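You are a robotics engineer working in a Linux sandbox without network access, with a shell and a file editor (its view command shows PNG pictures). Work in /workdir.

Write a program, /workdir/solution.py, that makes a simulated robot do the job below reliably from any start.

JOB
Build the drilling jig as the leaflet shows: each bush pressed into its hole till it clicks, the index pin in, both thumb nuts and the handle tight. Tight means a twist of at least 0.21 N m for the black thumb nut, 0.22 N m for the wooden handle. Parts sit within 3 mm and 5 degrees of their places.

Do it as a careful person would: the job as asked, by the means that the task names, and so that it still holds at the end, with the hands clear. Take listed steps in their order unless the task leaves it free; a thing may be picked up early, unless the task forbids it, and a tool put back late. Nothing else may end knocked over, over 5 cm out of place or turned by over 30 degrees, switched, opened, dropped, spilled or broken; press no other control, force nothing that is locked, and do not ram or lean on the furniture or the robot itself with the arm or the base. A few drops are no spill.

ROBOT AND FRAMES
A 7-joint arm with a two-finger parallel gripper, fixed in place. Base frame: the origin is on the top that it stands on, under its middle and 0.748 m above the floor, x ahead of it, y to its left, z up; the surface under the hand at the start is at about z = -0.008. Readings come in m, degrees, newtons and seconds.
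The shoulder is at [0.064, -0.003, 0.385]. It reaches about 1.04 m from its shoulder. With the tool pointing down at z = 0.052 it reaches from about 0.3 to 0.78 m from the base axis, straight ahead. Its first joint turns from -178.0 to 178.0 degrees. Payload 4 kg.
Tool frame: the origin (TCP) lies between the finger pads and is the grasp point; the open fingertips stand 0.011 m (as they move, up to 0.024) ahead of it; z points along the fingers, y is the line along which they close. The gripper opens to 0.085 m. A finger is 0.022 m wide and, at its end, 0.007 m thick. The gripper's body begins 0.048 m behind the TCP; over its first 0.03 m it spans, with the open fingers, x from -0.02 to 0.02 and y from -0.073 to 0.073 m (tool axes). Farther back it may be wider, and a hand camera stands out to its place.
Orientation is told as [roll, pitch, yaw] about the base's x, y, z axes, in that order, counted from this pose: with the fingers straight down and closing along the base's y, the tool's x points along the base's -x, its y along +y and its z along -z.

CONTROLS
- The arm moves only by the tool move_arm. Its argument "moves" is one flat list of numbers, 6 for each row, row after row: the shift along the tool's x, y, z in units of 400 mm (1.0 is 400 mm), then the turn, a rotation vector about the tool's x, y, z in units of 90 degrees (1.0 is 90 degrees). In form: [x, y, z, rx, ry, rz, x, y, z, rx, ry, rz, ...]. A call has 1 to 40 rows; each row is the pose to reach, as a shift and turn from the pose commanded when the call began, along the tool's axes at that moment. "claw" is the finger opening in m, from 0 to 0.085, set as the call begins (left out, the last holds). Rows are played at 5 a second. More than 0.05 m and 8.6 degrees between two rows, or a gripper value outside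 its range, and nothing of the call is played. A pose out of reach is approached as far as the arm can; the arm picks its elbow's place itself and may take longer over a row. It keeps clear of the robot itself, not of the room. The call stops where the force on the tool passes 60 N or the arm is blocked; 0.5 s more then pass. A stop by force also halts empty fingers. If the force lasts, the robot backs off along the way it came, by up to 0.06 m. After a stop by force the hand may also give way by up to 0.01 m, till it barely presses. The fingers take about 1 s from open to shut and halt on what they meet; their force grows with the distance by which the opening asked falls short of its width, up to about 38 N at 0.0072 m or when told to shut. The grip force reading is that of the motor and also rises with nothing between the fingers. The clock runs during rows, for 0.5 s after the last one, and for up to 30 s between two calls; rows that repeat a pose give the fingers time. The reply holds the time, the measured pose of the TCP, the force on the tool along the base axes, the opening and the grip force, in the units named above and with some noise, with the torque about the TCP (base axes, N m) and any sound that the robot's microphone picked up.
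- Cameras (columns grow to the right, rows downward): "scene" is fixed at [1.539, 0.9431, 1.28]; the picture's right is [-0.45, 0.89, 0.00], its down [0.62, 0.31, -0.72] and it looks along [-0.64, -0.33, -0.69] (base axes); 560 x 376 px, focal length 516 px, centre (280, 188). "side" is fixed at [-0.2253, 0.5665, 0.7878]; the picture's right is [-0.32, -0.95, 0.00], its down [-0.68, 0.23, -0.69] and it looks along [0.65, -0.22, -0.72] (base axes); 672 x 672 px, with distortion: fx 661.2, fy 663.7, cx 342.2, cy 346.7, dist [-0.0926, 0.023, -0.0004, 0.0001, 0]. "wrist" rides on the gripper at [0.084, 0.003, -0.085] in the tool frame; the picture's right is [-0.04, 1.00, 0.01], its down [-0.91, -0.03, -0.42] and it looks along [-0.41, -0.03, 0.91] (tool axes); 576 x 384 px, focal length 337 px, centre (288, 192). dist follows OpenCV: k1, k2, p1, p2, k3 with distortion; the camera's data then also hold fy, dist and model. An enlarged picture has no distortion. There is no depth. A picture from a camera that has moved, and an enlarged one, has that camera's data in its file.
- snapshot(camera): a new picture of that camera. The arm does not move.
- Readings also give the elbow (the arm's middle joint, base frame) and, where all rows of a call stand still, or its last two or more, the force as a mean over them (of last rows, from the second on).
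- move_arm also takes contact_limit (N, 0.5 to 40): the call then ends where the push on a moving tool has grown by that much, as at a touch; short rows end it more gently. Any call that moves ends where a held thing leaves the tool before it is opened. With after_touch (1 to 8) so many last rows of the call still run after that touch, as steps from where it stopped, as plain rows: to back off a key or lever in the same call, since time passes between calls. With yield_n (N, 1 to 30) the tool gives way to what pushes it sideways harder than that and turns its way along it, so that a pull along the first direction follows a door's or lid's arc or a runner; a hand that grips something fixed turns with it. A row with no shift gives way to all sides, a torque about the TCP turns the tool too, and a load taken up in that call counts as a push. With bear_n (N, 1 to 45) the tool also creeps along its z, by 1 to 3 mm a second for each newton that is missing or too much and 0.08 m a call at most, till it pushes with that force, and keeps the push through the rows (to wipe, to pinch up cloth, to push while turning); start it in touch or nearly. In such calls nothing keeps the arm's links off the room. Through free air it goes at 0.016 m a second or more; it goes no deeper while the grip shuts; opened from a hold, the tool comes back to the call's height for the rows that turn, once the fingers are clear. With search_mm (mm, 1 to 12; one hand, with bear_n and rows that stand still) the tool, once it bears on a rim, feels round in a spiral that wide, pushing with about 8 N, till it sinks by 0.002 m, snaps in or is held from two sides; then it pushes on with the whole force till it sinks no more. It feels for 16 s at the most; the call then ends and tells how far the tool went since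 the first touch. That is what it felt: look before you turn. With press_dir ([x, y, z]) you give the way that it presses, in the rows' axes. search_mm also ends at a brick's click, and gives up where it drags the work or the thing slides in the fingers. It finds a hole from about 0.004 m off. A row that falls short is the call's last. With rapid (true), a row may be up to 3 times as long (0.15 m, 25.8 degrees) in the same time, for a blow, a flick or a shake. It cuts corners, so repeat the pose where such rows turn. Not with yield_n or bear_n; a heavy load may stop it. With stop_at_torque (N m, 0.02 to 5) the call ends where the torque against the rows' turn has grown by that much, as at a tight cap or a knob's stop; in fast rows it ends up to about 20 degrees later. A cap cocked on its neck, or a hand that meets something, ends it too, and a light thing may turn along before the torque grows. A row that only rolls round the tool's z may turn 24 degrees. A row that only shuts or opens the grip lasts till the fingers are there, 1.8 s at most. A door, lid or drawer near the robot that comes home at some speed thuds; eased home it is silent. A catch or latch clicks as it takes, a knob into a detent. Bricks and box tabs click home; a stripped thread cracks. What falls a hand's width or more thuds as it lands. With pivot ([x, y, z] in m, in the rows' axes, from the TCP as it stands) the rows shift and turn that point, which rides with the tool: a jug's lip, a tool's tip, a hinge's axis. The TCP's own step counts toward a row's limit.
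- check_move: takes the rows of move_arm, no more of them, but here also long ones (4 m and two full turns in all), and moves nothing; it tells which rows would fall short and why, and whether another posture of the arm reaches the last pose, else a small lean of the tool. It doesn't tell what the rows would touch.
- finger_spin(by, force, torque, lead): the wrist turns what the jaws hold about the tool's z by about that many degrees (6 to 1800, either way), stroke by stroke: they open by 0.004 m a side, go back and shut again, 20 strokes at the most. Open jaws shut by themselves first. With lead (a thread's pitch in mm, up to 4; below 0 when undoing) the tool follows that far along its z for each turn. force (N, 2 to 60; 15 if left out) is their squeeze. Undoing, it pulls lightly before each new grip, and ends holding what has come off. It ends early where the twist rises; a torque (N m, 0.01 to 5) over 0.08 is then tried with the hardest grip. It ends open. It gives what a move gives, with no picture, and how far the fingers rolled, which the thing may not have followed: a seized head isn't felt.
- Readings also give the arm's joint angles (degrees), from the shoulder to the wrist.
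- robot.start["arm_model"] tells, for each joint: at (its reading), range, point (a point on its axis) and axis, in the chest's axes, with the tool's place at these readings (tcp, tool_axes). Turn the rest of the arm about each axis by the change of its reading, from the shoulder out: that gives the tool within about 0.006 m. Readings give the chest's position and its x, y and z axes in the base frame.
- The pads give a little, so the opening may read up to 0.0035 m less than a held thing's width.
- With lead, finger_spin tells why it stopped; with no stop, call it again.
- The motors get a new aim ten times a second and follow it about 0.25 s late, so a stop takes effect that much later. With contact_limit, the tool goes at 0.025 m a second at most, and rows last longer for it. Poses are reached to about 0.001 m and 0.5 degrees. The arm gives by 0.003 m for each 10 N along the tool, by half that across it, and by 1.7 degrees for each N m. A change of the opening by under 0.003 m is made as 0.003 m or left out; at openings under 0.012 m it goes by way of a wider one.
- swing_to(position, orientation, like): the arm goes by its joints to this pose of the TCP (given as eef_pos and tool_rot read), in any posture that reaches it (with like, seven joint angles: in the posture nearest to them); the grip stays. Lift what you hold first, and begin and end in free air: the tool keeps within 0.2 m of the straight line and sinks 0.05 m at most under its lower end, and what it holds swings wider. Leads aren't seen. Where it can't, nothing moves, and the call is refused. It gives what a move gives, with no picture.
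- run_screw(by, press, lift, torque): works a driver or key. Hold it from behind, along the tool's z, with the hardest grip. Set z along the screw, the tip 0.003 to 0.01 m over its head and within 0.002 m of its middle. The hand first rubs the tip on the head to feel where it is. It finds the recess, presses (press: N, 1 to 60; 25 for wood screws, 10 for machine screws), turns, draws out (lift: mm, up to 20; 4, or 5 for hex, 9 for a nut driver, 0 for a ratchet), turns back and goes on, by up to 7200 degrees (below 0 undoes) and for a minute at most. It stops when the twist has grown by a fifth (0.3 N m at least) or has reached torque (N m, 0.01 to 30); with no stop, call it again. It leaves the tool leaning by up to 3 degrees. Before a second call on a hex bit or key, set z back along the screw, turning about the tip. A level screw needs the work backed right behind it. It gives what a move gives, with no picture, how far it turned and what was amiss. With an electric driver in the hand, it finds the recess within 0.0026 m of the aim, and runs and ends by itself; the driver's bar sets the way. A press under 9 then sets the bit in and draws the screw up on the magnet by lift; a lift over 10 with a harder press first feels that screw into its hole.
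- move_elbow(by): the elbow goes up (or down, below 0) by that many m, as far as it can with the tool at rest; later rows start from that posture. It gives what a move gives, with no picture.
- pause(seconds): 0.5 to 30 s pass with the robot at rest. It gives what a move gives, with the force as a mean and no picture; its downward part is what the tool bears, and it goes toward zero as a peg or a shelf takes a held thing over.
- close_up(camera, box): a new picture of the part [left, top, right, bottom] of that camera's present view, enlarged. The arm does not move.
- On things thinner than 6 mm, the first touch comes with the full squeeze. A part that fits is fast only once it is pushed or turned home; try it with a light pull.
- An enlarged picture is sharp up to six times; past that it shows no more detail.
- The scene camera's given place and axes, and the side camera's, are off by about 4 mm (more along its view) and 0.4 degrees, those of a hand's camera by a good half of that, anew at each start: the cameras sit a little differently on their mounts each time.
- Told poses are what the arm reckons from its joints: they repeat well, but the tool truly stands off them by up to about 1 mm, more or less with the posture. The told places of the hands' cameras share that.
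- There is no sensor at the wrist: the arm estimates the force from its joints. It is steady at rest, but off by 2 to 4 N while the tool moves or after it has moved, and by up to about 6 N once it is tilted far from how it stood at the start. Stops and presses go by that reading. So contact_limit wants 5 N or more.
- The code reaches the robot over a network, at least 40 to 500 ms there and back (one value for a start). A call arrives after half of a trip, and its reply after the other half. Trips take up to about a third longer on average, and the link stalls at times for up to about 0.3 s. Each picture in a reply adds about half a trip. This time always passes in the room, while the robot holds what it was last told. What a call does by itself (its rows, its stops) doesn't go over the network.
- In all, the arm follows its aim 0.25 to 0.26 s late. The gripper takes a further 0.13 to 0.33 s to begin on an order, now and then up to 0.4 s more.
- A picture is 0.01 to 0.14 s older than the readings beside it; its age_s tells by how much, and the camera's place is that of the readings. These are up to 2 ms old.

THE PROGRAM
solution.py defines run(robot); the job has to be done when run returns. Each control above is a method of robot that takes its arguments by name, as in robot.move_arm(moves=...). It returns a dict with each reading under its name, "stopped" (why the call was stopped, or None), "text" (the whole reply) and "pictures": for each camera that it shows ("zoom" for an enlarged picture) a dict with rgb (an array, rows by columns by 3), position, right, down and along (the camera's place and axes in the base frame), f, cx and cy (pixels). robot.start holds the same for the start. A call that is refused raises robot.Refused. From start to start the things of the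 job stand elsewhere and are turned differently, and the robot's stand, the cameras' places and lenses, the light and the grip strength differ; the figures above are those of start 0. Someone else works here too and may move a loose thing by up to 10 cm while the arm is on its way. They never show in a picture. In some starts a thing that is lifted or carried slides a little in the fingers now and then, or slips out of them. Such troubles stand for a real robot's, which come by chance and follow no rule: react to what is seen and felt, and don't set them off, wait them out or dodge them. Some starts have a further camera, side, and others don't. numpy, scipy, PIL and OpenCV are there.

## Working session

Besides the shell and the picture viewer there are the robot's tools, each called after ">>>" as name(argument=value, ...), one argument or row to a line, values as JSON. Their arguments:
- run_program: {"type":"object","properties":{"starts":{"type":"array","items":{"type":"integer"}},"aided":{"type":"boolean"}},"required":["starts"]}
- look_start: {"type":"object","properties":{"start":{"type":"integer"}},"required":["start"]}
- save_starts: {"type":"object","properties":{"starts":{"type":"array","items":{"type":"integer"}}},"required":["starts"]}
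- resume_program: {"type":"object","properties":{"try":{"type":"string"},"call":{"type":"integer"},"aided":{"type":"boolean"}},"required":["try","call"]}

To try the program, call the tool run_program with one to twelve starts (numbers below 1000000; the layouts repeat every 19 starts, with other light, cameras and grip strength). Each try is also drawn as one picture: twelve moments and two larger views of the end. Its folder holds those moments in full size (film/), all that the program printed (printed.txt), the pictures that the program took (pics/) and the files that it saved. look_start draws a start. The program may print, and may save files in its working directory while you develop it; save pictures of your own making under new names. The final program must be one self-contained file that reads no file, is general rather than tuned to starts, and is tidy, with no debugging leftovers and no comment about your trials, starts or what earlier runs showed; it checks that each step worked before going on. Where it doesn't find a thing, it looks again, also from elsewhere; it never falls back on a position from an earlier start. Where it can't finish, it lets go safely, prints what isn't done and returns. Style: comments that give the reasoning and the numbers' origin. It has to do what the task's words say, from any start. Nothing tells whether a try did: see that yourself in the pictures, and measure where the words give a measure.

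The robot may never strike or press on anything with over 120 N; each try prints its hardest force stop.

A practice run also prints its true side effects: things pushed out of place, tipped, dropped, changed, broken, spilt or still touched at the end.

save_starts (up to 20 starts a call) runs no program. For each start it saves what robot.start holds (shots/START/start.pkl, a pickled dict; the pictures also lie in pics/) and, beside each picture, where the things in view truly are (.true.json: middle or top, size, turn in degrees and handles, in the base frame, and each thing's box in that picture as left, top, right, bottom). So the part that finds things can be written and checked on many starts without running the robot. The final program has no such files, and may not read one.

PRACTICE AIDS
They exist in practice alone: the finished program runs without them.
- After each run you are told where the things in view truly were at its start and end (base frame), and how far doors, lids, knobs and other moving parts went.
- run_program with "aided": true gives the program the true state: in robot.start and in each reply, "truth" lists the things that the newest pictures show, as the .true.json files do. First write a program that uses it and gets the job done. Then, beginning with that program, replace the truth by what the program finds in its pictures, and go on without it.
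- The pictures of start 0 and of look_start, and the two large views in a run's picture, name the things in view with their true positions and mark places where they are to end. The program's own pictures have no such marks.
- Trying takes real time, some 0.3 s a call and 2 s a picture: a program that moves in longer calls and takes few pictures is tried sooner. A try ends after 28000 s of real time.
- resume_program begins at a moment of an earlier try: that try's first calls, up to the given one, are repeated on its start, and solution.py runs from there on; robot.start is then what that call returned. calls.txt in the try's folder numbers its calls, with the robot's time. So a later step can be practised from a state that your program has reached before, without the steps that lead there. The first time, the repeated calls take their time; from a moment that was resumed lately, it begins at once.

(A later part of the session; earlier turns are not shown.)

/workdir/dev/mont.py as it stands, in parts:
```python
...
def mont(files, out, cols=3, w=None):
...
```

```bash
cd /workdir && cat src/30_shapes.py src/40_vision.py
```

```text
# ---------------------------------------------------------------------------
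# What the things look like. Sizes are in mm here, measured in enlarged pictures. A shape's
# origin is the middle of its underside as it sits in the finished jig.
# ---------------------------------------------------------------------------


def block_of(x, y, low, high, at=(0, 0), is_round=False):
    return Solid(pose(np.array([*at, (low + high) / 2]) * MM),
                 (x / 2 * MM, y / 2 * MM, (high - low) / 2 * MM), is_round)


def ring_edges(centre, radius, spacing=1.5 * MM):
    angles = circle(max(8, int(2 * np.pi * radius / spacing)))
    return centre + heading(angles) * radius, heading(angles + np.pi / 2)


def line_edges(a, b, spacing=1.5 * MM):
    n = max(1, int(norm(b - a) / spacing))
    return a + (b - a) * ((np.arange(n) + 0.5) / n)[:, None], np.tile(unit(b - a), (n, 1))


def rectangle_edges(x0, x1, y0, y1, z, spacing):
    c = np.array([(x0, y0, z), (x1, y0, z), (x1, y1, z), (x0, y1, z)]) * MM
    return [line_edges(c[k - 1], c[k], spacing) for k in range(4)]


def joined(edges):
    return tuple(np.concatenate(part) for part in zip(*edges))


class Turned:
    """A solid of revolution, given by its section (radius, height) from the bottom bore up."""

    def __init__(self, section, solids):
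        self.section, self.solids = np.array(section) * MM, solids
        self.radius, self.height = self.section.max(0)

    def edges(self, eye):
        """Points and tangents of the rims and outlines seen from eye, all in its own frame."""
        start, end = self.section, np.roll(self.section, -1, 0)
        normals = unit((end - start)[:, ::-1] * [1, -1])
        levels = (normals * start).sum(1) - normals[:, 1] * eye[2]
        found = []
        for k, (radius, z) in enumerate(start):
            if radius > 0:
                points, tangents = ring_edges(UP * z, radius)
                outward = points[:, :2] @ eye[:2] / radius
                before, after = (normals[j, 0] * outward > levels[j] for j in (k - 1, k))
                sharp = normals[k - 1] @ normals[k] < 0.5
                shows = before | after if sharp else before ^ after
                found.append((points[shows], tangents[shows]))
            span = normals[k, 0] * norm(eye[:2])
            if abs(levels[k]) < abs(span) and k < len(start) - 1:
                for side in (-1, 1):
                    out = heading(bearing(eye) + side * np.arccos(levels[k] / span))
                    found.append(line_edges(out * radius + UP * z,
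                                            out * end[k, 0] + UP * end[k, 1]))
        points, tangents = joined(found)
        sight = points + unit(eye - points) * np.geomspace(0.4 * MM, self.height, 24)[:, None, None]
        shows = ~self.contains(sight).any(0)
        return points[shows], tangents[shows]

    def contains(self, points):
        r, z = norm(points[..., :2]), points[..., 2]
        outer = np.interp(z, self.section[1:-1, 1], self.section[1:-1, 0], left=0, right=0)
        return (r < outer - 0.1 * MM) & (r > self.section[-1, 0] + 0.1 * MM)


class Flat:
    """A thing known by the edges in one flat face; lines holds (y, z) of its long edges."""

    def __init__(self, edges, solids, lines):
        self.fixed, self.solids, self.lines = joined(edges), solids, np.array(lines)
        self.radius, self.height = solids[0].half[0], self.lines[:, 1].max()

    def edges(self, eye):
        return self.fixed


def board(length, width, height, holes=(), bore=0):
    edges = rectangle_edges(-length / 2, length / 2, -width / 2, width / 2, height, 4 * MM)
    edges += [ring_edges(np.array([x, y, height]) * MM, bore / 2 * MM, 2 * MM) for x, y in holes]
    return Flat(edges, [block_of(length, width, 0, height)],
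                [(side * width / 2 * MM, height * MM) for side in (-1, 1)])


def bush(bore):
    return Turned([(bore / 2, 0), (6, 0), (6, 16), (9, 16), (9, 28), (bore / 2, 28)],
                  [block_of(12, 12, 0, 16, is_round=True), block_of(18, 18, 16, 28, is_round=True)])


PLATE_TOP, STUD_TOP = 24 * MM, 62 * MM
HOLES = [(-112 + 32 * k, -35) for k in range(8)]
STUDS = [(-85, 35), (0, 35), (85, 35)]
STUD = Turned([(0, 0), (4, 0), (4, 37), (3.1, 37.9), (3.1, 38), (0, 38)],
              [block_of(8, 8, 0, 38, is_round=True)])

# The leaflet's page is 420 x 280 mm and leans back by 20 degrees on a foot and a strut. In
# the page's frame x runs to the right and y up from the middle of its lower edge.
PAGE = pose(UP * 2 * MM, turn(EX, 70 * DEG))
TOP_VIEW = (24, 176, 14, 84)  # the plate in its "from above" panel: left, right, bottom, top


def leaflet():
    edges = rectangle_edges(-210, 210, 0, 280, 0, 8 * MM) + rectangle_edges(*TOP_VIEW, 0, 4 * MM)
    page = block_of(424, 284, -7, 1, (0, 140))
    return Flat([(apply(PAGE, p), t @ axes_of(PAGE).T) for p, t in edges],
                [Solid(PAGE @ page.T, page.half), block_of(424, 192, 0, 6, (0, 99)),
                 block_of(330, 60, 0, 200, (0, 108)), block_of(330, 150, 0, 100, (0, 117))],
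                apply(PAGE, np.outer([0, 0.28], EY))[:, 1:])


@dataclass(eq=False)
class Kind:
    name: str
    shape: object
    count: int = 1
    colour: str = ""
    grip_at: float = 0.0  # height of the middle of the band that the pads take it by
    grip_width: float = 0.0
    grip_depth: float = 0.0  # how far the fingertips go past that middle
    lying: tuple = ()  # at rest on its side: its axis' tilt, and its origin's height
    max_lean: float = 0.0  # of the tool against the part's axis, when it is fitted


def part_kind(name, shape, count, colour, grip, lying, max_lean):
    return Kind(name, shape, count, colour, *np.array(grip) * MM,
                (lying[0] * DEG, lying[1] * MM), max_lean * DEG)


GOLD = part_kind("gold bush", bush(8), 3, "gold", (22, 18, 4), (90, 9), 60)
SILVER = part_kind("silver bush", bush(5), 4, "grey", (22, 18, 4), (90, 9), 60)
PIN = part_kind("index pin", Turned(
    [(0, 0), (6, 0), (6, 16), (9, 16), (9, 38.5), (7.5, 40), (0, 40)],
    [block_of(12, 12, 0, 16, is_round=True), block_of(18, 18, 16, 40, is_round=True)]),
    1, "red", (29, 18, 8), (90, 9), 60)
SPACER = part_kind("spacer", Turned(
    [(4.5, 0), (13, 0), (13, 8), (4.5, 8)], [block_of(26, 26, 0, 8, is_round=True)]),
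    2, "grey", (4, 26, 3), (90, 13), 35)
NUT = part_kind("thumb nut", Turned(
    [(4.2, 0), (9, 0), (9, 6), (14.8, 6), (14.8, 18), (4.2, 18)],
    [block_of(30, 30, 0, 18, is_round=True)]),
    2, "black", (12, 29.5, 6), (90, 14.5), 3)
HANDLE = part_kind("handle", Turned(
    [(4.2, 0), (12, 0), (12, 22), (14, 30), (20, 40), (20, 54), (16, 58.5), (9, 62), (0, 62)],
    [block_of(26, 26, 0, 30, is_round=True), block_of(40, 40, 30, 62, is_round=True)]),
    1, "wood", (47, 40, 9), (79, 11.8), 55)
FENCE = part_kind("fence", board(250, 36, 18, [(x, 0) for x, _ in STUDS], 9.2),
                  1, "wood", (9, 36, 6), (90, 18), 25)
PLATE = Kind("jig plate", board(280, 130, 24, HOLES, 12.2))
BLOCK = Kind("drilled block", board(164, 94, 22), colour="wood")
LEAFLET = Kind("leaflet", leaflet())
TURNED_KINDS = (GOLD, SILVER, PIN, SPACER, NUT, HANDLE)
FLAT_KINDS = (LEAFLET, PLATE, FENCE, BLOCK)


def placed(solids, T):
    return [Solid(T @ s.T, s.half, s.is_round) for s in solids]


def middle(kind, T):
    return origin(T) + z_axis(T) * kind.shape.height / 2


def at_rest(kind, tilt, yaw, spot):
    """The pose of a part at rest with its middle over spot: upright, lying or upside down."""
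    rests = [(0.0, 0.0), kind.lying, (np.pi, kind.shape.height)]
    tilt, height = min(rests, key=lambda rest: abs(rest[0] - tilt))
    R = turn(UP, yaw) @ turn(EY, tilt)
    return pose(spot + UP * height - R[..., 2] * [1, 1, 0] * kind.shape.height / 2, R)


def tilt_of(T):
    return np.arccos(np.clip(T[..., 2, 2], -1, 1))


# ---------------------------------------------------------------------------
# Seeing. Things are found and measured by their edges, which hold in any light; colour
# only tells apart the kinds of one shape.
# ---------------------------------------------------------------------------

DIRECTIONS = 12  # edges are sorted into so many directions


def sample(image, uv):
    """The image at pixel positions uv, interpolated."""
    flat = uv.reshape(len(uv), -1, 2).astype(np.float32)
    values = cv2.remap(image, flat, None, cv2.INTER_LINEAR, borderMode=cv2.BORDER_REPLICATE)
    return values.reshape(uv.shape[:-1] + image.shape[2:])


def behind(solids, points, eye):
    """Which points the solids hide from eye. Cylinders count as their boxes."""
    hidden = np.zeros(points.shape[:-1], bool)
    for solid in solids:
        local = inverse(solid.T)
        start = apply(local, points)
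        ray = apply(local, eye) - start + 1e-12
        a, b = (-np.array(solid.half) - start) / ray, (solid.half - start) / ray
        enters, leaves = np.minimum(a, b).max(-1), np.maximum(a, b).min(-1)
        hidden |= (enters < leaves) & (leaves > 0.004) & (enters < 1)
    return hidden


class Picture:
    """A picture without distortion. T is the camera's pose (right, down, along)."""

    def __init__(self, rgb, T, f, centre):
        self.rgb, self.T, self.f, self.centre = rgb.astype(np.float32), T, f, np.array(centre)
        self.size = np.array(rgb.shape[1::-1])
        self.covered = np.zeros(rgb.shape[:2], np.uint8)  # where the hand is in the way
        self._maps = None
        fine = self.rgb - cv2.GaussianBlur(self.rgb, (0, 0), 1.5)
        self.grain = max(0.5, float(np.median(norm(fine))))

    @property
    def eye(self):
        return origin(self.T)

    def depth(self, points):
        return np.maximum((points - self.eye) @ z_axis(self.T), 1e-3)

    def pixel_size(self, point):
        return self.depth(point) / self.f

    def project(self, points):
        across = (points - self.eye) @ self.T[:3, :2]
        return self.centre + self.f * across / self.depth(points)[..., None]

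    def on_level(self, uv, z):
        ray = (uv - self.centre) / self.f @ self.T[:3, :2].T + z_axis(self.T)
        return self.eye + ray * ((z - self.eye[2]) / np.minimum(ray[..., 2], -1e-3))[..., None]

    def pixels(self, uv):
        """Row and column indices for uv, and which of them are in plain view."""
        whole = np.rint(uv).astype(int)
        inside = whole.clip(2, self.size - 3)
        index = inside[..., 1], inside[..., 0]
        return index, (inside == whole).all(-1) & (self.covered[index] == 0)

    def shows(self, points):
        return self.pixels(self.project(points))[1]

    def cover_balls(self, centres, radii):
        ahead = self.depth(centres) > radii + 0.01
        for centre, radius in zip(centres[ahead], radii[ahead]):
            rim = heading(circle(12)) @ turn_onto(UP, unit(self.eye - centre)).T
            self.fill(self.covered, centre + rim * radius * 1.1)

    def fill(self, mask, points):
        """Marks in mask what the hull of the points covers."""
        a, b = np.triu_indices(len(points))
        points = np.linspace(points[a], points[b], 8).reshape(-1, 3)
        points = points[self.depth(points) > 0.02]
        if len(points):
            hull = cv2.convexHull(np.rint(self.project(points)).astype(np.int32))
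            cv2.fillConvexPoly(mask, hull, 1)

    def reduced(self, point, pixel_size):
        """This picture with pixels of about that size at the point."""
        k = max(1, int(round(pixel_size / self.pixel_size(point))))
        w, h = self.size // k

        def shrink(image):
            return cv2.resize(image[:h * k, :w * k], (w, h), interpolation=cv2.INTER_AREA)

        small = Picture(shrink(self.rgb), self.T, self.f / k, (self.centre + 0.5) / k - 0.5)
        small.covered = shrink(self.covered)
        return small

    def normals(self, points, tangents):
        along = unit(self.project(points + tangents * 0.1 * MM) - self.project(points))
        return along[..., ::-1] * [1, -1]

    def edge_maps(self):
        """For each direction a map that is near 1 on and beside the edges that run so."""
        if self._maps is None:
            smooth = cv2.GaussianBlur(self.rgb, (0, 0), 0.8)
            gx, gy = (cv2.Sobel(smooth, cv2.CV_32F, *d, scale=1 / 8) for d in ((1, 0), (0, 1)))
            c, s = (gx * gx - gy * gy).sum(-1), 2 * (gx * gy).sum(-1)
            slope, angle = np.sqrt(np.hypot(c, s)), np.arctan2(s, c) / 2
            grid = np.stack(np.meshgrid(*map(np.arange, self.size)), -1)
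            across = heading(angle)[..., :2]
            crest = slope >= np.maximum(sample(slope, grid + across), sample(slope, grid - across))
            floor = 0.6 + 0.55 * self.grain
            strength = crest * slope ** 4 / (slope ** 4 + floor ** 4)
            self._maps = np.stack([
                np.minimum(1, 3.8 * cv2.GaussianBlur(
                    strength * np.maximum(0, np.cos(2 * angle - a)) ** 4, (0, 0), 1.5))
                for a in circle(DIRECTIONS)])
        return self._maps

    def edge_support(self, points, tangents, shifts=0):
        """How well an edge shows at each point (0 to 1), and which points are in view."""
        index, seen = self.pixels(self.project(points) + shifts)
        direction = np.rint(bearing(self.normals(points, tangents)) / np.pi * DIRECTIONS)
        return self.edge_maps()[(direction.astype(int) % DIRECTIONS, *index)] * seen, seen

    def nearest_edges(self, points, tangents, reach):
        """The edge next to each point, sought across it: its place, normal and weight."""
        uv, normals = self.project(points), self.normals(points, tangents)
        reach = max(2.0, reach / self.pixel_size(points.mean(0)))
        steps = np.arange(-np.ceil(reach) - 3, np.ceil(reach) + 3.1, 0.5)
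        grid = (uv[:, None, None] + normals[:, None, None] * steps[:, None, None]
                + (normals[:, ::-1] * [1, -1])[:, None, None] * np.arange(-1.5, 2)[:, None])
        slope = 2 * norm(ndimage.gaussian_filter1d(sample(self.rgb, grid).mean(2), 1.8, 1, order=1))
        crest = (slope >= np.roll(slope, 1, 1)) & (slope > np.roll(slope, -1, 1))
        clarity = slope ** 4 / (slope ** 4 + (0.4 + 0.5 * self.grain) ** 4)
        merit = (crest * clarity * slope ** 0.3 * np.exp(-(steps / reach) ** 2)
                 * (np.abs(steps) <= reach))
        rows, best = np.arange(len(uv)), merit.argmax(1).clip(1, len(steps) - 2)
        a, b, c = (slope[rows, best + k] for k in (-1, 0, 1))
        offset = steps[best] + 0.25 * ((c - a) / np.maximum(2 * b - a - c, 1e-6)).clip(-1, 1)
        weight = clarity[rows, best] * (merit[rows, best] > 0)
        return uv + normals * offset[:, None], normals, weight


def seen_edges(picture, shape, T, screens):
    """The shape's edges, in its own frame, that the picture should show with it at T."""
    points, tangents = shape.edges(apply(inverse(T), picture.eye))
    there = apply(T, points)
    shows = picture.shows(there) & ~behind(screens, there, picture.eye)
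    return points[shows], tangents[shows]


def fit(views, spreads, reaches, screens=()):
    """Finds the numbers x that lay shapes on their edges.

    views holds (picture, shape, place), where place(x) is the shape's pose; spreads are the
    expected sizes of x. Each round seeks the edges within the next of reaches. Returns x and
    the share of the edges in view that were found where they belong.
    """
    spreads = np.array(spreads)
    x, share = np.zeros(len(spreads)), 0.0
    for reach in reaches:
        pairs = []
        for picture, shape, place in views:
            T = place(x)
            points, tangents = seen_edges(picture, shape, T, screens)
            if len(points) >= 8:
                there = apply(T, points)
                found = picture.nearest_edges(there, tangents @ axes_of(T).T, reach)
                slack = max(0.5, reach / 4 / picture.pixel_size(there.mean(0)))
                pairs.append((picture, place, points, slack, *found))
        if not pairs:
            return x, 0.0

        def misses(x):
            return np.concatenate([
                ((picture.project(apply(place(x), points)) - uv) * normals).sum(1) / slack
                for picture, place, points, slack, uv, normals, _ in pairs])

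        clarity = np.concatenate([pair[-1] for pair in pairs])
        for _ in range(5):
            miss = misses(x)
            slopes = np.stack([misses(x + step) - miss for step in np.diag(spreads) / 100], 1) * 100
            weighted = slopes.T * clarity / (1 + miss ** 2) / 4
            x = x - spreads * np.linalg.solve(weighted @ slopes + np.eye(len(x)),
                                              weighted @ miss + x / spreads)
        share = float(np.mean(clarity * (np.abs(misses(x)) < 2)))
    return x, share


def slid(T, x, about):
    """T shifted by x[:3] and turned by x[3] about the vertical through a point."""
    return pose(about + x[:3], turn(UP, x[3])) @ pose(-about) @ T


def refine(pictures, shape, T, reach, screens=(), rise=0.3 * MM):
    """The pose near T at which a thing at rest fits the pictures, and how well it fits."""
    def place(x):
        return slid(T, x, apply(T, UP * shape.height / 2))

    x, share = fit([(picture, shape, place) for picture in pictures],
                   [reach, reach, rise, reach / shape.radius],
                   np.geomspace(reach, min(reach, 0.8 * MM), 4), screens)
    return place(x), share


def colours_of(picture, kind, T):
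    """The colour names that suit the thing at T. Ratios of channels outlast the lighting."""
    if isinstance(kind.shape, Turned):
        centre = apply(T, UP * kind.grip_at)
        across = turn_onto(UP, unit(picture.eye - centre))
        points = centre + heading(circle(24)) @ across.T * kind.grip_width * 0.3
    else:
        points = apply(T, np.linspace(-EX, EX, 40) * kind.shape.radius + UP * kind.shape.height)
    points = points[picture.shows(points)]
    if not len(points):
        return set()
    r, g, b = np.median(sample(picture.rgb, picture.project(points)), 0) + 1
    tests = {"red": g / r < 0.55, "gold": g / r > 0.62 and b / g < 0.58,
             "wood": 0.5 < g / r < 0.95 and 0.45 < b / g < 0.88 and b / r < 0.72,
             "grey": b / r > 0.62 and g > 45,
             "black": b / r > 0.62 and g < 0.8 * np.percentile(picture.rgb[::4, ::4, 1], 90)}
    return {name for name, holds in tests.items() if holds} | {""}


def straight_edges(picture):
    """The longest straight edges in the picture, as pairs of pixel positions."""
    detector = cv2.createLineSegmentDetector(quant=1.0)
    found = [detector.detect(picture.rgb[..., k].astype(np.uint8))[0] for k in (0, 2)]
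    ends = np.concatenate([np.zeros((0, 2, 2))]
                          + [f.reshape(-1, 2, 2) for f in found if f is not None])
    ends = ends[picture.pixels(ends.mean(1))[1]]
    return ends[np.argsort(-norm(ends[:, 0] - ends[:, 1]))[:70]]


def find_flat(picture, kind, level, lines, screens):
    """Seeks a flat thing: each straight edge is tried as one of its long sides.

    Returns its pose, the share of its edges that show, and the share that is in view.
    """
    points, tangents = (a[::2] for a in kind.shape.fixed)
    guesses = []
    for (y, z), ends in itertools.product(kind.shape.lines, [*lines, *lines[:, ::-1]]):
        a, b = picture.on_level(ends, level + z)
        play = kind.shape.radius - norm(b - a) / 2
        if not -10 * MM < play < 0.8 * kind.shape.radius or norm(a - SHOULDER) > 1.3:
            continue
        R = turn(UP, bearing(b - a))
        slides = np.arange(-abs(play) - 4 * MM, abs(play) + 4 * MM, 4 * MM)
        spots = (a + b) / 2 - R @ [0, y, z] + slides[:, None] * R[:, 0]
        support, seen = picture.edge_support(points @ R.T + spots[:, None], tangents @ R.T)
        evidence = (support - 0.3 * seen).sum(1)
        guesses.append((evidence.max(), pose(spots[evidence.argmax()], R)))
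    results = [(None, 0.0, 0.0)]
    for _, T in sorted(guesses, key=lambda guess: -guess[0])[:6]:
        T, share = refine([picture], kind.shape, T, 6 * MM, screens, rise=4 * MM)
        in_view = len(seen_edges(picture, kind.shape, T, screens)[0]) / len(kind.shape.fixed[0])
        if not kind.colour or kind.colour in colours_of(picture, kind, T):
            results.append((T, share, in_view))
    return max(results, key=lambda result: (result[1] - 0.4) * result[2])


def find_spots(picture, level, known):
    """Places where something small stands out from its ground, the plainest first.

    A wide median filter keeps long edges and soft shadows but wipes out small things.
    """
    small = picture.reduced(picture.on_level(picture.size / 2, level), 1.4 * MM)
    pixel = small.pixel_size(small.on_level(small.size / 2, level))
    ground = cv2.medianBlur(small.rgb.astype(np.uint8), int(0.04 / pixel) * 2 + 1)
    taken = small.covered.copy()
    for solid in known:
        small.fill(taken, Solid(solid.T, np.array(solid.half) + 3 * MM).corners())
    contrast = np.minimum(norm(cv2.GaussianBlur(small.rgb, (0, 0), 0.8) - ground), 60)
    edges = small.edge_maps().max(0)
    salience = np.sqrt(cv2.GaussianBlur(contrast * (1 - taken), (0, 0), 6 * MM / pixel)
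                       * cv2.GaussianBlur(edges * (1 - taken), (0, 0), 9 * MM / pixel))
    peaks = (salience == ndimage.maximum_filter(salience, int(0.03 / pixel))) & (salience > 1.2)
    rows, columns = np.nonzero(peaks & (taken == 0))
    order = np.argsort(-salience[rows, columns])
    return small.on_level(np.stack([columns, rows], -1)[order], level + 9 * MM) - UP * 9 * MM


def identify(picture, spot, kinds, screens):
    """Which turned part rests near spot, and how: (kind, pose, share of its edges found)."""
    small = picture.reduced(spot, 0.55 * MM)
    guesses = []
    for kind in kinds:
        span = (9 * MM + kind.shape.height / 4) / small.pixel_size(spot)
        steps = np.arange(-span, span, 1.5)
        shifts = np.stack(np.meshgrid(steps, steps), -1).reshape(-1, 1, 2)
        rests = [(0, 0), (np.pi, 0)][:1 if kind is SPACER else 2]
        rests += [(np.pi / 2, yaw) for yaw in circle(60 if kind is HANDLE else 36)]
        for tilt, yaw in rests:
            T = at_rest(kind, tilt, yaw, spot)
            points, tangents = kind.shape.edges(apply(inverse(T), small.eye))
            support, seen = small.edge_support(apply(T, points), tangents @ axes_of(T).T, shifts)
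            evidence = (support - 0.4 * seen).sum(1)
            centre = middle(kind, T)
            moved = small.on_level(small.project(centre) + shifts[evidence.argmax(), 0], centre[2])
            guesses.append((evidence.max(), kind, shifted(T, moved - centre)))
    guesses.sort(key=lambda guess: -guess[0])
    suiting = (g for g in guesses[:80] if g[1].colour in colours_of(small, *g[1:]))
    sharp = picture.reduced(spot, 0.22 * MM)
    best, most = (None, None, 0.0), 0.0
    for _, kind, T in itertools.islice(suiting, 6):
        T, share = refine([sharp], kind.shape, T, 1.6 * MM, screens)
        evidence = (share - 0.35) * len(seen_edges(sharp, kind.shape, T, screens)[0])
        if evidence > most:
            best, most = (kind, T, share), evidence
    return best
```

```bash
cd /workdir && cat dev/lib.py dev/truth.py dev/grid.py dev/exp_lib.py dev/mont.py; nproc; free -g
```

```text
import glob,sys,pickle,time,json
sys.path.insert(0,'/workdir/dev')
open('/tmp/sol.py','w').write(''.join(open(f).read() for f in sorted(glob.glob('/workdir/src/*.py'))))
sys.path.insert(0,'/tmp')
import sol
from sol import *
from mont import mont
np.set_printoptions(suppress=True,linewidth=200,precision=3)
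def pic(d): return Picture(d['rgb'],pose(d['position'],Rotation.from_matrix(np.c_[d['right'],d['down'],d['along']]).as_matrix()),d['f'],(d['cx']-.5,d['cy']-.5))
def draw(p,items,im=None,text=None,k=1):
    if im is None:
        im=p.rgb[...,::-1].astype(np.uint8).copy(); im[p.covered>0]=im[p.covered>0]//2+[60,0,0]
        if k!=1: im=cv2.resize(im,None,fx=k,fy=k,interpolation=cv2.INTER_AREA if k<1 else cv2.INTER_CUBIC)
    for shape,T in items:
        if T is None: continue
        for u in (p.project(apply(T,seen_edges(p,shape,T,())[0]))+.5)*k-.5: cv2.circle(im,tuple(int(x) for x in np.rint(u*16)),12,(0,255,0),-1,cv2.LINE_AA,4)
    if text: cv2.putText(im,text,(3,14),0,.45,(255,0,0),1,cv2.LINE_AA)
    return im
import json,glob,pickle,numpy as np
def truth(s):
    T={}
    for f in glob.glob(f'/workdir/shots/{s}/pics/*.true.json'):
        for t in json.load(open(f))['things']:
            T[(t['name'],tuple(t['centre']))]=t
    return list(T.values())
import sys; sys.path.insert(0,'/workdir/dev')
from base0 import *
def rect(c,O,U,V,ur,vr,res,step=0.01):
    """picture resampled on plane O+uU+vV with a labelled mm grid"""
    u=np.arange(ur[0],ur[1],res); v=np.arange(vr[0],vr[1],res)
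    X=A(O)+u[None,:,None]*A(U)+v[:,None,None]*A(V)
    m=(proj(c,X)-.5).astype(np.float32)
    im=cv2.remap(np.ascontiguousarray(c['rgb'][...,::-1]),m[...,0],m[...,1],cv2.INTER_CUBIC)
    im=(255*(im/255.)**0.7).astype(np.uint8)
    o=im.copy()
    for k in range(int(np.ceil(ur[0]/step)),int(ur[1]/step)+1):
        x=int(round((k*step-ur[0])/res)); cv2.line(o,(x,0),(x,9999),(0,255,0),1)
        if k%2==0: cv2.putText(im,str(int(round(k*step*1000))),(x+1,10),0,.35,(255,0,0))
    for k in range(int(np.ceil(vr[0]/step)),int(vr[1]/step)+1):
        y=int(round((k*step-vr[0])/res)); cv2.line(o,(0,y),(9999,y),(0,255,0),1)
        if k%2==0: cv2.putText(im,str(int(round(k*step*1000))),(0,y-1),0,.35,(255,0,0))
    return cv2.addWeighted(im,.8,o,.2,0)
import pickle,time
np.set_printoptions(suppress=True,linewidth=200,precision=2)
STD=('t','eef_pos','tool_rot','contact_force','ft_torque','gripper_width','grip_force','stopped','text','pictures','truth','joint angles','elbow','chest position','chest axes','arm_model',"joints allow a turn about the tool's z of",'mean force')
class X:
    def __init__(s,robot):
        s.r=robot; s.last=robot.start; s.rng=np.random.default_rng(0); s.log=[]
        if 'eef_pos' not in s.last: s.last=robot.pause(seconds=.5)
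        s.w=s.last['gripper_width']
    @property
    def T(s): return pose(s.last['eef_pos'],Rotation.from_euler('xyz',s.last['tool_rot'],degrees=True).as_matrix()@TOOL_DOWN)
    @property
    def q(s): return np.array(s.last['joint angles'])*DEG
    def show(s,tag,ref=None):
        l=s.last; p=np.array(l['eef_pos'])-(origin(ref) if ref is not None else 0)
        print(tag,'t',l['t'],'p',p*1000,'F',l['contact_force'],'Tz',l['ft_torque'][2],'w',l['gripper_width'],l['grip_force'],(l['stopped'] or '')[:90],{k:v for k,v in l.items() if k not in STD and not k.startswith('stopped')})
    def line(s,T,step=.03,hold=0,**kw):
        D=inverse(s.T)@T; w=Rotation.from_matrix(axes_of(D)).as_rotvec()/DEG
        n=int(np.ceil(max(norm(origin(D))/step,norm(w)/8,1e-6)))
        rows=[np.r_[origin(D)/.4,w/90]*(k+1)/n for k in range(n)]; rows+=[rows[-1]]*hold
        s.last=s.r.move_arm(moves=np.ravel(rows).tolist(),**kw)
    def by(s,d,**kw): s.line(shifted(s.T,np.array(d)),**kw)
    def claw(s,w): s.w=w; s.last=s.r.move_arm(moves=[0]*6,claw=w)
    def go(s,room,ways,extra=0,held=None):
        ways=np.array(ways); b=hand_balls(max(s.last['gripper_width'],0))
        g=room.hand_gap(ways,b[b[:,2]<-.01]).min(1)
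        q,c=room.postures(ways,s.q); c=c+extra+np.where(g>0,(1-g/FAR)**2,np.inf); k=c.argmin(); print('go',k,c[k],g[k],q[k]/DEG)
        assert np.isfinite(c[k])
        if held is not None: b=np.vstack([b,held])
        for v in room.route(s.q,q[k],b,s.rng):
            a=s.q; n=int(np.abs(v-a).max()/(70*DEG))+1
            for u in np.linspace(a,v,n+1)[1:]:
                T=forward(u)[0]
                s.last=s.r.swing_to(position=origin(T).tolist(),orientation=Rotation.from_matrix(axes_of(T)@TOOL_DOWN).as_euler('xyz',degrees=True).tolist(),like=(u/DEG).tolist())
        return ways[k]
    def zoom(s,cam,P,half):
        c=s.r.start['pictures'][cam] if cam!='wrist' and cam in s.r.start.get('pictures',{}) else s.r.snapshot(camera=cam)['pictures'][cam]
        d=np.array(P)-c['position']; u=np.array([c['cx'],c['cy']])+c['f']*np.array([d@c['right'],d@c['down']])/(d@c['along'])
        h=half*c['f']/(d@c['along']); H,W=c['rgb'].shape[:2]
        s.r.close_up(camera=cam,box=[int(max(0,u[0]-h)),int(max(0,u[1]-h)),int(min(W,u[0]+h)),int(min(H,u[1]+h))])
def room0(skip=None):
    S=[Solid(pose((.48,-.025,.125),turn(UP,1*DEG)),(.21,.097,.133))]
    P=pose((.413,.254,.016),turn(UP,-176*DEG))
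    S+=[Solid(P@pose((0,0,-.012)),(.14,.065,.012))]+[Solid(P@pose((x,.035,.019)),(.004,.004,.019),True) for x in(-.085,0,.085)]
    S+=[Solid(pose((.692,.291,.003)),(.082,.047,.011))]
    return Room(-.008,S),P
def tilted(head,tilt,flip):
    """tool leaning so that z points toward heading; flip=0: camera on the lower side"""
    return turn(UP,head)@turn(EY,-tilt)@TOOL_DOWN@turn(UP,np.pi*flip)
def way(T,h): return [shifted(T,UP*h),T]
import sys, cv2, numpy as np
def mont(files, out, cols=3, w=None):
    ims=[cv2.imread(f) if isinstance(f,str) else f for f in files]
    if w: ims=[cv2.resize(i,(w,int(i.shape[0]*w/i.shape[1])),interpolation=cv2.INTER_AREA if w<i.shape[1] else cv2.INTER_CUBIC) for i in ims]
    H=max(i.shape[0] for i in ims); W=max(i.shape[1] for i in ims)
    rows=(len(ims)+cols-1)//cols
    M=np.zeros((rows*H,cols*W,3),np.uint8)
    for k,i in enumerate(ims):
        M[k//cols*H:k//cols*H+i.shape[0],k%cols*W:k%cols*W+i.shape[1]]=i
        if isinstance(files[k],str): cv2.putText(M,files[k][-28:],(k%cols*W+3,k//cols*H+12),0,0.4,(0,255,255),1)
    cv2.imwrite(out,M)
if __name__=='__main__':
    mont(sys.argv[4:],sys.argv[1],int(sys.argv[2]),int(sys.argv[3]) or None)
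2
               total        used        free      shared  buff/cache   available
Mem:               3           0           3           0           0           3
Swap:              0           0           0
```

View /workdir/start0/pics/000_scene.png

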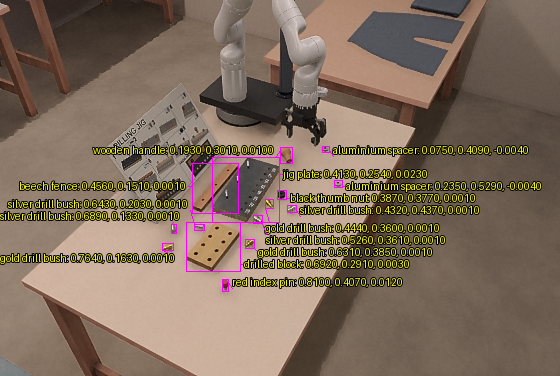

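View /workdir/start0/pics/000_side.png

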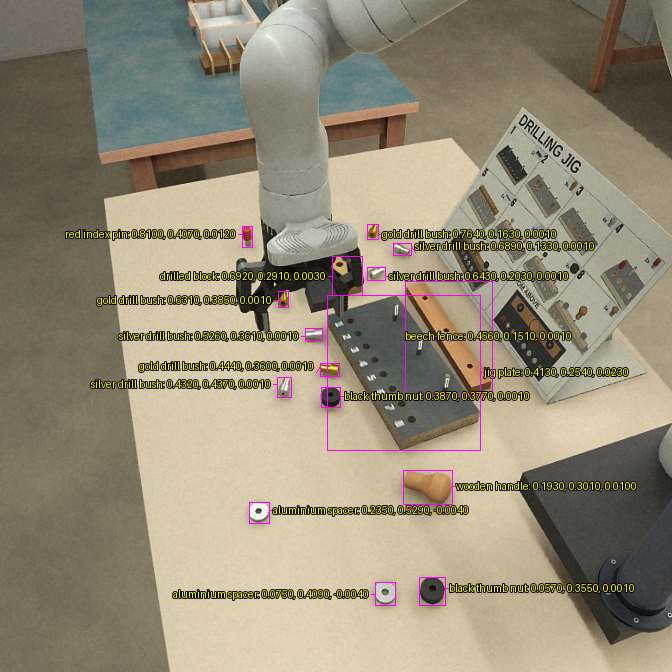

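View /workdir/start0/pics/000_wrist.png

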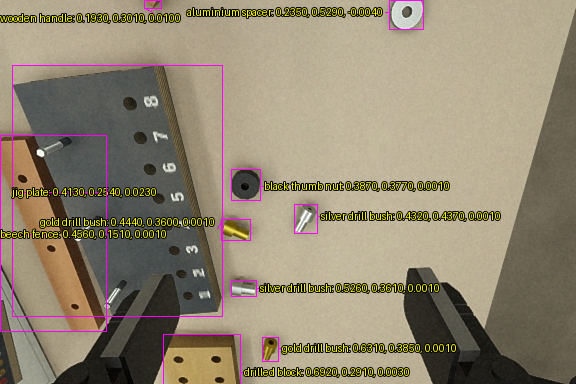

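```bash
cd /workdir && cat dev/base0.py dev/plan_view.py; ls shots/0 shots/0/pics; python -c "
import json
d=json.load(open('shots/0/pics/000_scene.true.json'))
for t in d['things']: print(t)
print({k:v for k,v in d.items() if k!='things'})
"
```

```text
import numpy as np, cv2, pickle, time
from scipy.spatial.transform import Rotation as Rot
R0=np.diag([-1.,1,-1])
def rotm(rpy): return Rot.from_euler('xyz',rpy,degrees=True).as_matrix()@R0
def rpy(R): return Rot.from_matrix(R@R0).as_euler('xyz',degrees=True)
def rv(v): return Rot.from_rotvec(np.radians(v)).as_matrix()
A=np.array
LOG=[]
class Arm:
    def __init__(s,robot):
        s.r=robot; s.last=robot.start; s.sync()
    def sync(s): s.p=A(s.last['eef_pos']); s.R=rotm(s.last['tool_rot'])
    def show(s,tag=''):
        l=s.last
        print(tag,'t',l['t'],'p',l['eef_pos'],'cmd',np.round(s.p,4),'rot',l['tool_rot'],'F',l['contact_force'],'T',l['ft_torque'],'w',l['gripper_width'],l['grip_force'],'stop',l['stopped'],{k:v for k,v in l.items() if k not in('t','eef_pos','tool_rot','contact_force','ft_torque','gripper_width','grip_force','stopped','text','pictures','truth','joint angles','elbow','chest position','chest axes','arm_model')})
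    def move(s,p=None,R=None,step=0.04,astep=8,hold=0,**kw):
        p=s.p if p is None else A(p,float); R=s.R if R is None else R
        while True:
            d=s.R.T@(p-s.p); w=np.degrees(Rot.from_matrix(s.R.T@R).as_rotvec())
            n=max(1,int(np.ceil(max(np.linalg.norm(d)/step,np.linalg.norm(w)/astep))))
            m=min(n,40-hold)
            rows=[np.r_[d/0.4,w/90]*(k+1)/n for k in range(m)]
            rows+=[rows[-1]]*hold
            s.last=s.r.move_arm(moves=[float(x) for x in np.ravel(rows)],**kw)
            if s.last['stopped'] or 'bear_n' in kw or 'yield_n' in kw: s.sync(); return s.last
            s.p=s.p+s.R@d*m/n; s.R=s.R@rv(w*m/n)
            if m==n: return s.last
    def claw(s,w): return s.move(claw=w)
    def snap(s,cam='wrist',tag=''):
        r=s.r.snapshot(camera=cam); p=r['pictures'][cam]; LOG.append((tag,cam,dict(p),{k:v for k,v in r.items() if k!='pictures'})); return p
    def zoom(s,box,cam='wrist',tag=''):
        r=s.r.close_up(camera=cam,box=[int(b) for b in box]); p=r['pictures']['zoom']; LOG.append((tag,cam+'z',dict(p),{k:v for k,v in r.items() if k!='pictures'})); return p
def proj(c,X):
    d=A(X,float)-c['position']; z=d@c['along']
    x=d@c['right']/z; y=d@c['down']/z
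    if 'dist' in c:
        r2=x*x+y*y; k=1+c['dist'][0]*r2+c['dist'][1]*r2*r2; x=x*k;y=y*k
    return np.stack([c['cx']+c['f']*x,c['cy']+c.get('fy',c['f'])*y],-1)
def dump(): pickle.dump(LOG,open('log.pkl','wb'))
import sys; sys.path.insert(0,'/workdir/dev')
from truth import *
from mont import mont
import cv2
col={'jig':(90,90,90),'red':(0,0,255),'bee':(60,130,200),'alu':(200,150,150),'gol':(0,190,220),'sil':(150,150,150),'bla':(0,0,0),'woo':(30,90,160),'dri':(100,180,220),'lea':(0,160,0)}
def pv(s):
    im=np.full((400,330,3),255,np.uint8)
    P=lambda x,y:(int(80+x*220),int(200-y*220))
    for r in (.25,.72): cv2.circle(im,P(.06,0),int(r*220),(220,200,200),1)
    cv2.circle(im,P(0,0),22,(0,0,0),1)
    for t in truth(s):
        a=np.radians(t['yaw']);R=np.array([[np.cos(a),-np.sin(a)],[np.sin(a),np.cos(a)]])
        c=np.array([[1,1],[1,-1],[-1,-1],[-1,1]])*np.array(t['size'][:2])/2@R.T+t['centre'][:2]
        k=t['name'][:3]
        pts=np.array([P(*p) for p in c])
        cv2.polylines(im,[pts],True,col[k],2) if k in('jig','lea','dri') else cv2.fillPoly(im,[pts],col[k])
        if k=='jig':
            for x in(-.09,0,.09): cv2.circle(im,P(*(R@[x,.03]+t['centre'][:2])),2,(0,0,0),-1)
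    cv2.putText(im,f'{s} ({s%19})',(5,20),0,.6,(0,0,0),2)
    cv2.rectangle(im,(0,0),(329,399),(0,0,0))
    return im
if __name__=='__main__':
    mont([pv(int(s)) for s in sys.argv[1:]],'/workdir/view/a.png',6)
shots/0:
pics
start.pkl

shots/0/pics:
000_scene.json
000_scene.png
000_scene.true.json
000_side.json
000_side.png
000_side.true.json
000_wrist.json
000_wrist.png
000_wrist.true.json
{'name': 'jig plate', 'centre': [0.413, 0.254, 0.023], 'size': [0.28, 0.13, 0.062], 'yaw': -176.0, 'tilt': 0, 'foot_top_z': [-0.008, 0.054], 'box': [212, 157, 279, 222]}
{'name': 'red index pin', 'centre': [0.81, 0.407, 0.012], 'size': [0.018, 0.018, 0.04], 'yaw': 61.0, 'tilt': 0, 'foot_top_z': [-0.008, 0.032], 'box': [222, 279, 228, 291]}
{'name': 'beech fence', 'centre': [0.456, 0.151, 0.001], 'size': [0.25, 0.036, 0.018], 'yaw': -179.0, 'tilt': 0, 'foot_top_z': [-0.008, 0.01], 'box': [192, 163, 238, 213]}
{'name': 'aluminium spacer', 'centre': [0.075, 0.409, -0.004], 'size': [0.026, 0.026, 0.008], 'yaw': 122.0, 'tilt': 0, 'foot_top_z': [-0.008, 0.0], 'box': [322, 146, 329, 152]}
{'name': 'aluminium spacer', 'centre': [0.235, 0.529, -0.004], 'size': [0.026, 0.026, 0.008], 'yaw': 118.0, 'tilt': 0, 'foot_top_z': [-0.008, 0.0], 'box': [334, 180, 342, 187]}
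{'name': 'gold drill bush', 'centre': [0.444, 0.36, 0.001], 'size': [0.018, 0.018, 0.028], 'yaw': 60.0, 'tilt': 90, 'foot_top_z': [-0.008, 0.01], 'box': [265, 199, 273, 208]}
{'name': 'gold drill bush', 'centre': [0.764, 0.163, 0.001], 'size': [0.018, 0.018, 0.028], 'yaw': -34.0, 'tilt': 90, 'foot_top_z': [-0.008, 0.01], 'box': [162, 243, 173, 250]}
{'name': 'silver drill bush', 'centre': [0.689, 0.133, 0.001], 'size': [0.018, 0.018, 0.028], 'yaw': -140.0, 'tilt': 90, 'foot_top_z': [-0.008, 0.01], 'box': [171, 224, 176, 233]}
{'name': 'silver drill bush', 'centre': [0.432, 0.437, 0.001], 'size': [0.018, 0.018, 0.028], 'yaw': -28.0, 'tilt': 90, 'foot_top_z': [-0.008, 0.01], 'box': [287, 205, 296, 212]}
{'name': 'silver drill bush', 'centre': [0.643, 0.203, 0.001], 'size': [0.018, 0.018, 0.028], 'yaw': -73.0, 'tilt': 90, 'foot_top_z': [-0.008, 0.01], 'box': [194, 224, 204, 230]}
{'name': 'silver drill bush', 'centre': [0.526, 0.361, 0.001], 'size': [0.018, 0.018, 0.028], 'yaw': 78.0, 'tilt': 90, 'foot_top_z': [-0.008, 0.01], 'box': [253, 215, 262, 223]}
{'name': 'gold drill bush', 'centre': [0.631, 0.385, 0.001], 'size': [0.018, 0.018, 0.028], 'yaw': -17.0, 'tilt': 90, 'foot_top_z': [-0.008, 0.01], 'box': [245, 239, 254, 248]}
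{'name': 'black thumb nut', 'centre': [0.387, 0.377, 0.001], 'size': [0.03, 0.03, 0.018], 'yaw': -173.0, 'tilt': 0, 'foot_top_z': [-0.008, 0.01], 'box': [277, 190, 286, 199]}
{'name': 'black thumb nut', 'centre': [0.057, 0.355, 0.001], 'size': [0.03, 0.03, 0.018], 'yaw': 72.0, 'tilt': 0, 'foot_top_z': [-0.008, 0.01]}
{'name': 'wooden handle', 'centre': [0.193, 0.301, 0.01], 'size': [0.04, 0.04, 0.062], 'yaw': 45.0, 'tilt': 79, 'foot_top_z': [-0.016, 0.035], 'box': [280, 147, 292, 163]}
{'name': 'drilled block', 'centre': [0.692, 0.291, 0.003], 'size': [0.164, 0.094, 0.022], 'yaw': 179.0, 'tilt': 0, 'foot_top_z': [-0.008, 0.014], 'box': [186, 222, 240, 271]}
{'time_s': 0.0}
```

```bash
cd /workdir && cat > /tmp/a.py <<'E'
import sys; sys.path.insert(0,'/workdir/dev')
from lib import *
L=pickle.load(open('runs/005_start1/log.pkl','rb'))
for i,(tag,cam,d,r) in enumerate(L): print(i,tag,cam,d['rgb'].shape,np.round(d['position'],3),np.round(d['along'],2),round(d['f']))
mont([np.ascontiguousarray(L[i][2]['rgb'][...,::-1]) for i in range(9,23)],'view/a.png',4,480)
L=pickle.load(open('runs/004_start1/log.pkl','rb'))
for i,(tag,cam,d,r) in enumerate(L): print(i,tag,cam,d['rgb'].shape,np.round(d['position'],3),np.round(d['along'],2),round(d['f']))
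E
python /tmp/a.py
```

```text
0 plate wrist (384, 576, 3) [0.534 0.141 0.314] [-0. -0. -1.] 334
1 plate wristz (384, 576, 3) [0.534 0.141 0.314] [-0. -0. -1.] 502
2 plate wrist (384, 576, 3) [0.534 0.14  0.314] [ 0. -0. -1.] 334
3 plate wristz (384, 576, 3) [0.534 0.14  0.314] [ 0. -0. -1.] 502
4 plate wrist (384, 576, 3) [0.534 0.14  0.314] [-0. -0. -1.] 334
5 plate wristz (384, 576, 3) [0.534 0.139 0.314] [-0. -0. -1.] 502
6 plate wristz (384, 576, 3) [0.534 0.139 0.314] [-0. -0. -1.] 334
7 plate wristz (384, 576, 3) [0.534 0.139 0.314] [-0. -0. -1.] 334
8 plate wristz (384, 576, 3) [0.534 0.02  0.194] [ 0.01  0.56 -0.83] 334
9 leaf wristz (384, 576, 3) [0.481 0.073 0.428] [-0.48  0.52 -0.71] 334
10 leaf wristz (384, 576, 3) [0.29  0.277 0.578] [-0.03  0.04 -1.  ] 334
11 survey wrist (384, 576, 3) [0.211 0.26  0.48 ] [ 0. -0. -1.] 334
12 survey wristz (384, 576, 3) [0.211 0.26  0.48 ] [ 0. -0. -1.] 334
13 survey wrist (384, 576, 3) [0.36 0.52 0.48] [ 0. -0. -1.] 334
14 survey wristz (384, 576, 3) [0.36 0.52 0.48] [ 0. -0. -1.] 334
15 survey wrist (384, 576, 3) [0.579 0.3   0.481] [ 0.01 -0.   -1.  ] 334
16 survey wristz (384, 576, 3) [0.579 0.3   0.48 ] [ 0.01 -0.   -1.  ] 334
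17 survey wrist (384, 576, 3) [ 0.66 -0.    0.48] [ 0.01 -0.   -1.  ] 334
18 survey wristz (384, 576, 3) [0.66 0.   0.48] [ 0.01 -0.   -1.  ] 334
19 survey wrist (384, 576, 3) [ 0.58 -0.3   0.48] [ 0. -0. -1.] 334
20 survey wristz (384, 576, 3) [ 0.58 -0.3   0.48] [ 0. -0. -1.] 334
21 survey wrist (384, 576, 3) [ 0.361 -0.     0.48 ] [ 0. -0. -1.] 334
22 survey wristz (384, 576, 3) [ 0.361 -0.     0.48 ] [ 0. -0. -1.] 334
23 handle wristz (384, 576, 3) [0.783 0.11  0.232] [ 0.01 -0.   -1.  ] 1338
24 fence wristz (384, 576, 3) [0.522 0.286 0.232] [-0.  0. -1.] 446
25 bush wristz (384, 576, 3) [ 0.468 -0.192  0.223] [ 0. -0. -1.] 1338
26 nut wristz (384, 576, 3) [0.739 0.28  0.223] [ 0.01 -0.   -1.  ] 1338
27 spacer wristz (384, 576, 3) [0.68  0.139 0.218] [ 0. -0. -1.] 1338
0  sidez (672, 672, 3) [ 0.482 -0.606  0.792] [ 0.04  0.68 -0.73] 1560
1  sidez (672, 672, 3) [ 0.482 -0.606  0.792] [ 0.04  0.68 -0.73] 1560
2  sidez (672, 672, 3) [ 0.482 -0.606  0.792] [ 0.04  0.68 -0.73] 1560
3  sidez (672, 672, 3) [ 0.482 -0.606  0.792] [ 0.04  0.68 -0.73] 1560
4  wrist (384, 576, 3) [0.564 0.122 0.278] [ 0.16 -0.   -0.99] 334
5  wristz (384, 576, 3) [0.564 0.122 0.278] [ 0.16 -0.01 -0.99] 669
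6  wristz (384, 576, 3) [0.564 0.122 0.278] [ 0.16 -0.01 -0.99] 669
7 red index pin sidez (672, 672, 3) [ 0.482 -0.606  0.792] [ 0.04  0.68 -0.73] 5875
8 beech fence sidez (672, 672, 3) [ 0.482 -0.606  0.792] [ 0.04  0.68 -0.73] 5893
9 aluminium spacer sidez (672, 672, 3) [ 0.482 -0.606  0.792] [ 0.04  0.68 -0.73] 5875
10 aluminium spacer sidez (672, 672, 3) [ 0.482 -0.606  0.792] [ 0.04  0.68 -0.73] 5869
11 gold drill bush sidez (672, 672, 3) [ 0.482 -0.606  0.792] [ 0.04  0.68 -0.73] 5881
12 gold drill bush sidez (672, 672, 3) [ 0.482 -0.606  0.792] [ 0.04  0.68 -0.73] 5881
13 silver drill bush sidez (672, 672, 3) [ 0.482 -0.606  0.792] [ 0.04  0.68 -0.73] 5863
14 silver drill bush sidez (672, 672, 3) [ 0.482 -0.606  0.792] [ 0.04  0.68 -0.73] 5815
15 silver drill bush sidez (672, 672, 3) [ 0.482 -0.606  0.792] [ 0.04  0.68 -0.73] 5845
16 silver drill bush sidez (672, 672, 3) [ 0.482 -0.606  0.792] [ 0.04  0.68 -0.73] 5881
17 gold drill bush sidez (672, 672, 3) [ 0.482 -0.606  0.792] [ 0.04  0.68 -0.73] 5863
18 black thumb nut sidez (672, 672, 3) [ 0.482 -0.606  0.792] [ 0.04  0.68 -0.73] 5851
19 black thumb nut sidez (672, 672, 3) [ 0.482 -0.606  0.792] [ 0.04  0.68 -0.73] 5869
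20 wooden handle sidez (672, 672, 3) [ 0.482 -0.606  0.792] [ 0.04  0.68 -0.73] 5839
21 plate sidez (672, 672, 3) [ 0.482 -0.606  0.792] [ 0.04  0.68 -0.73] 4212
```

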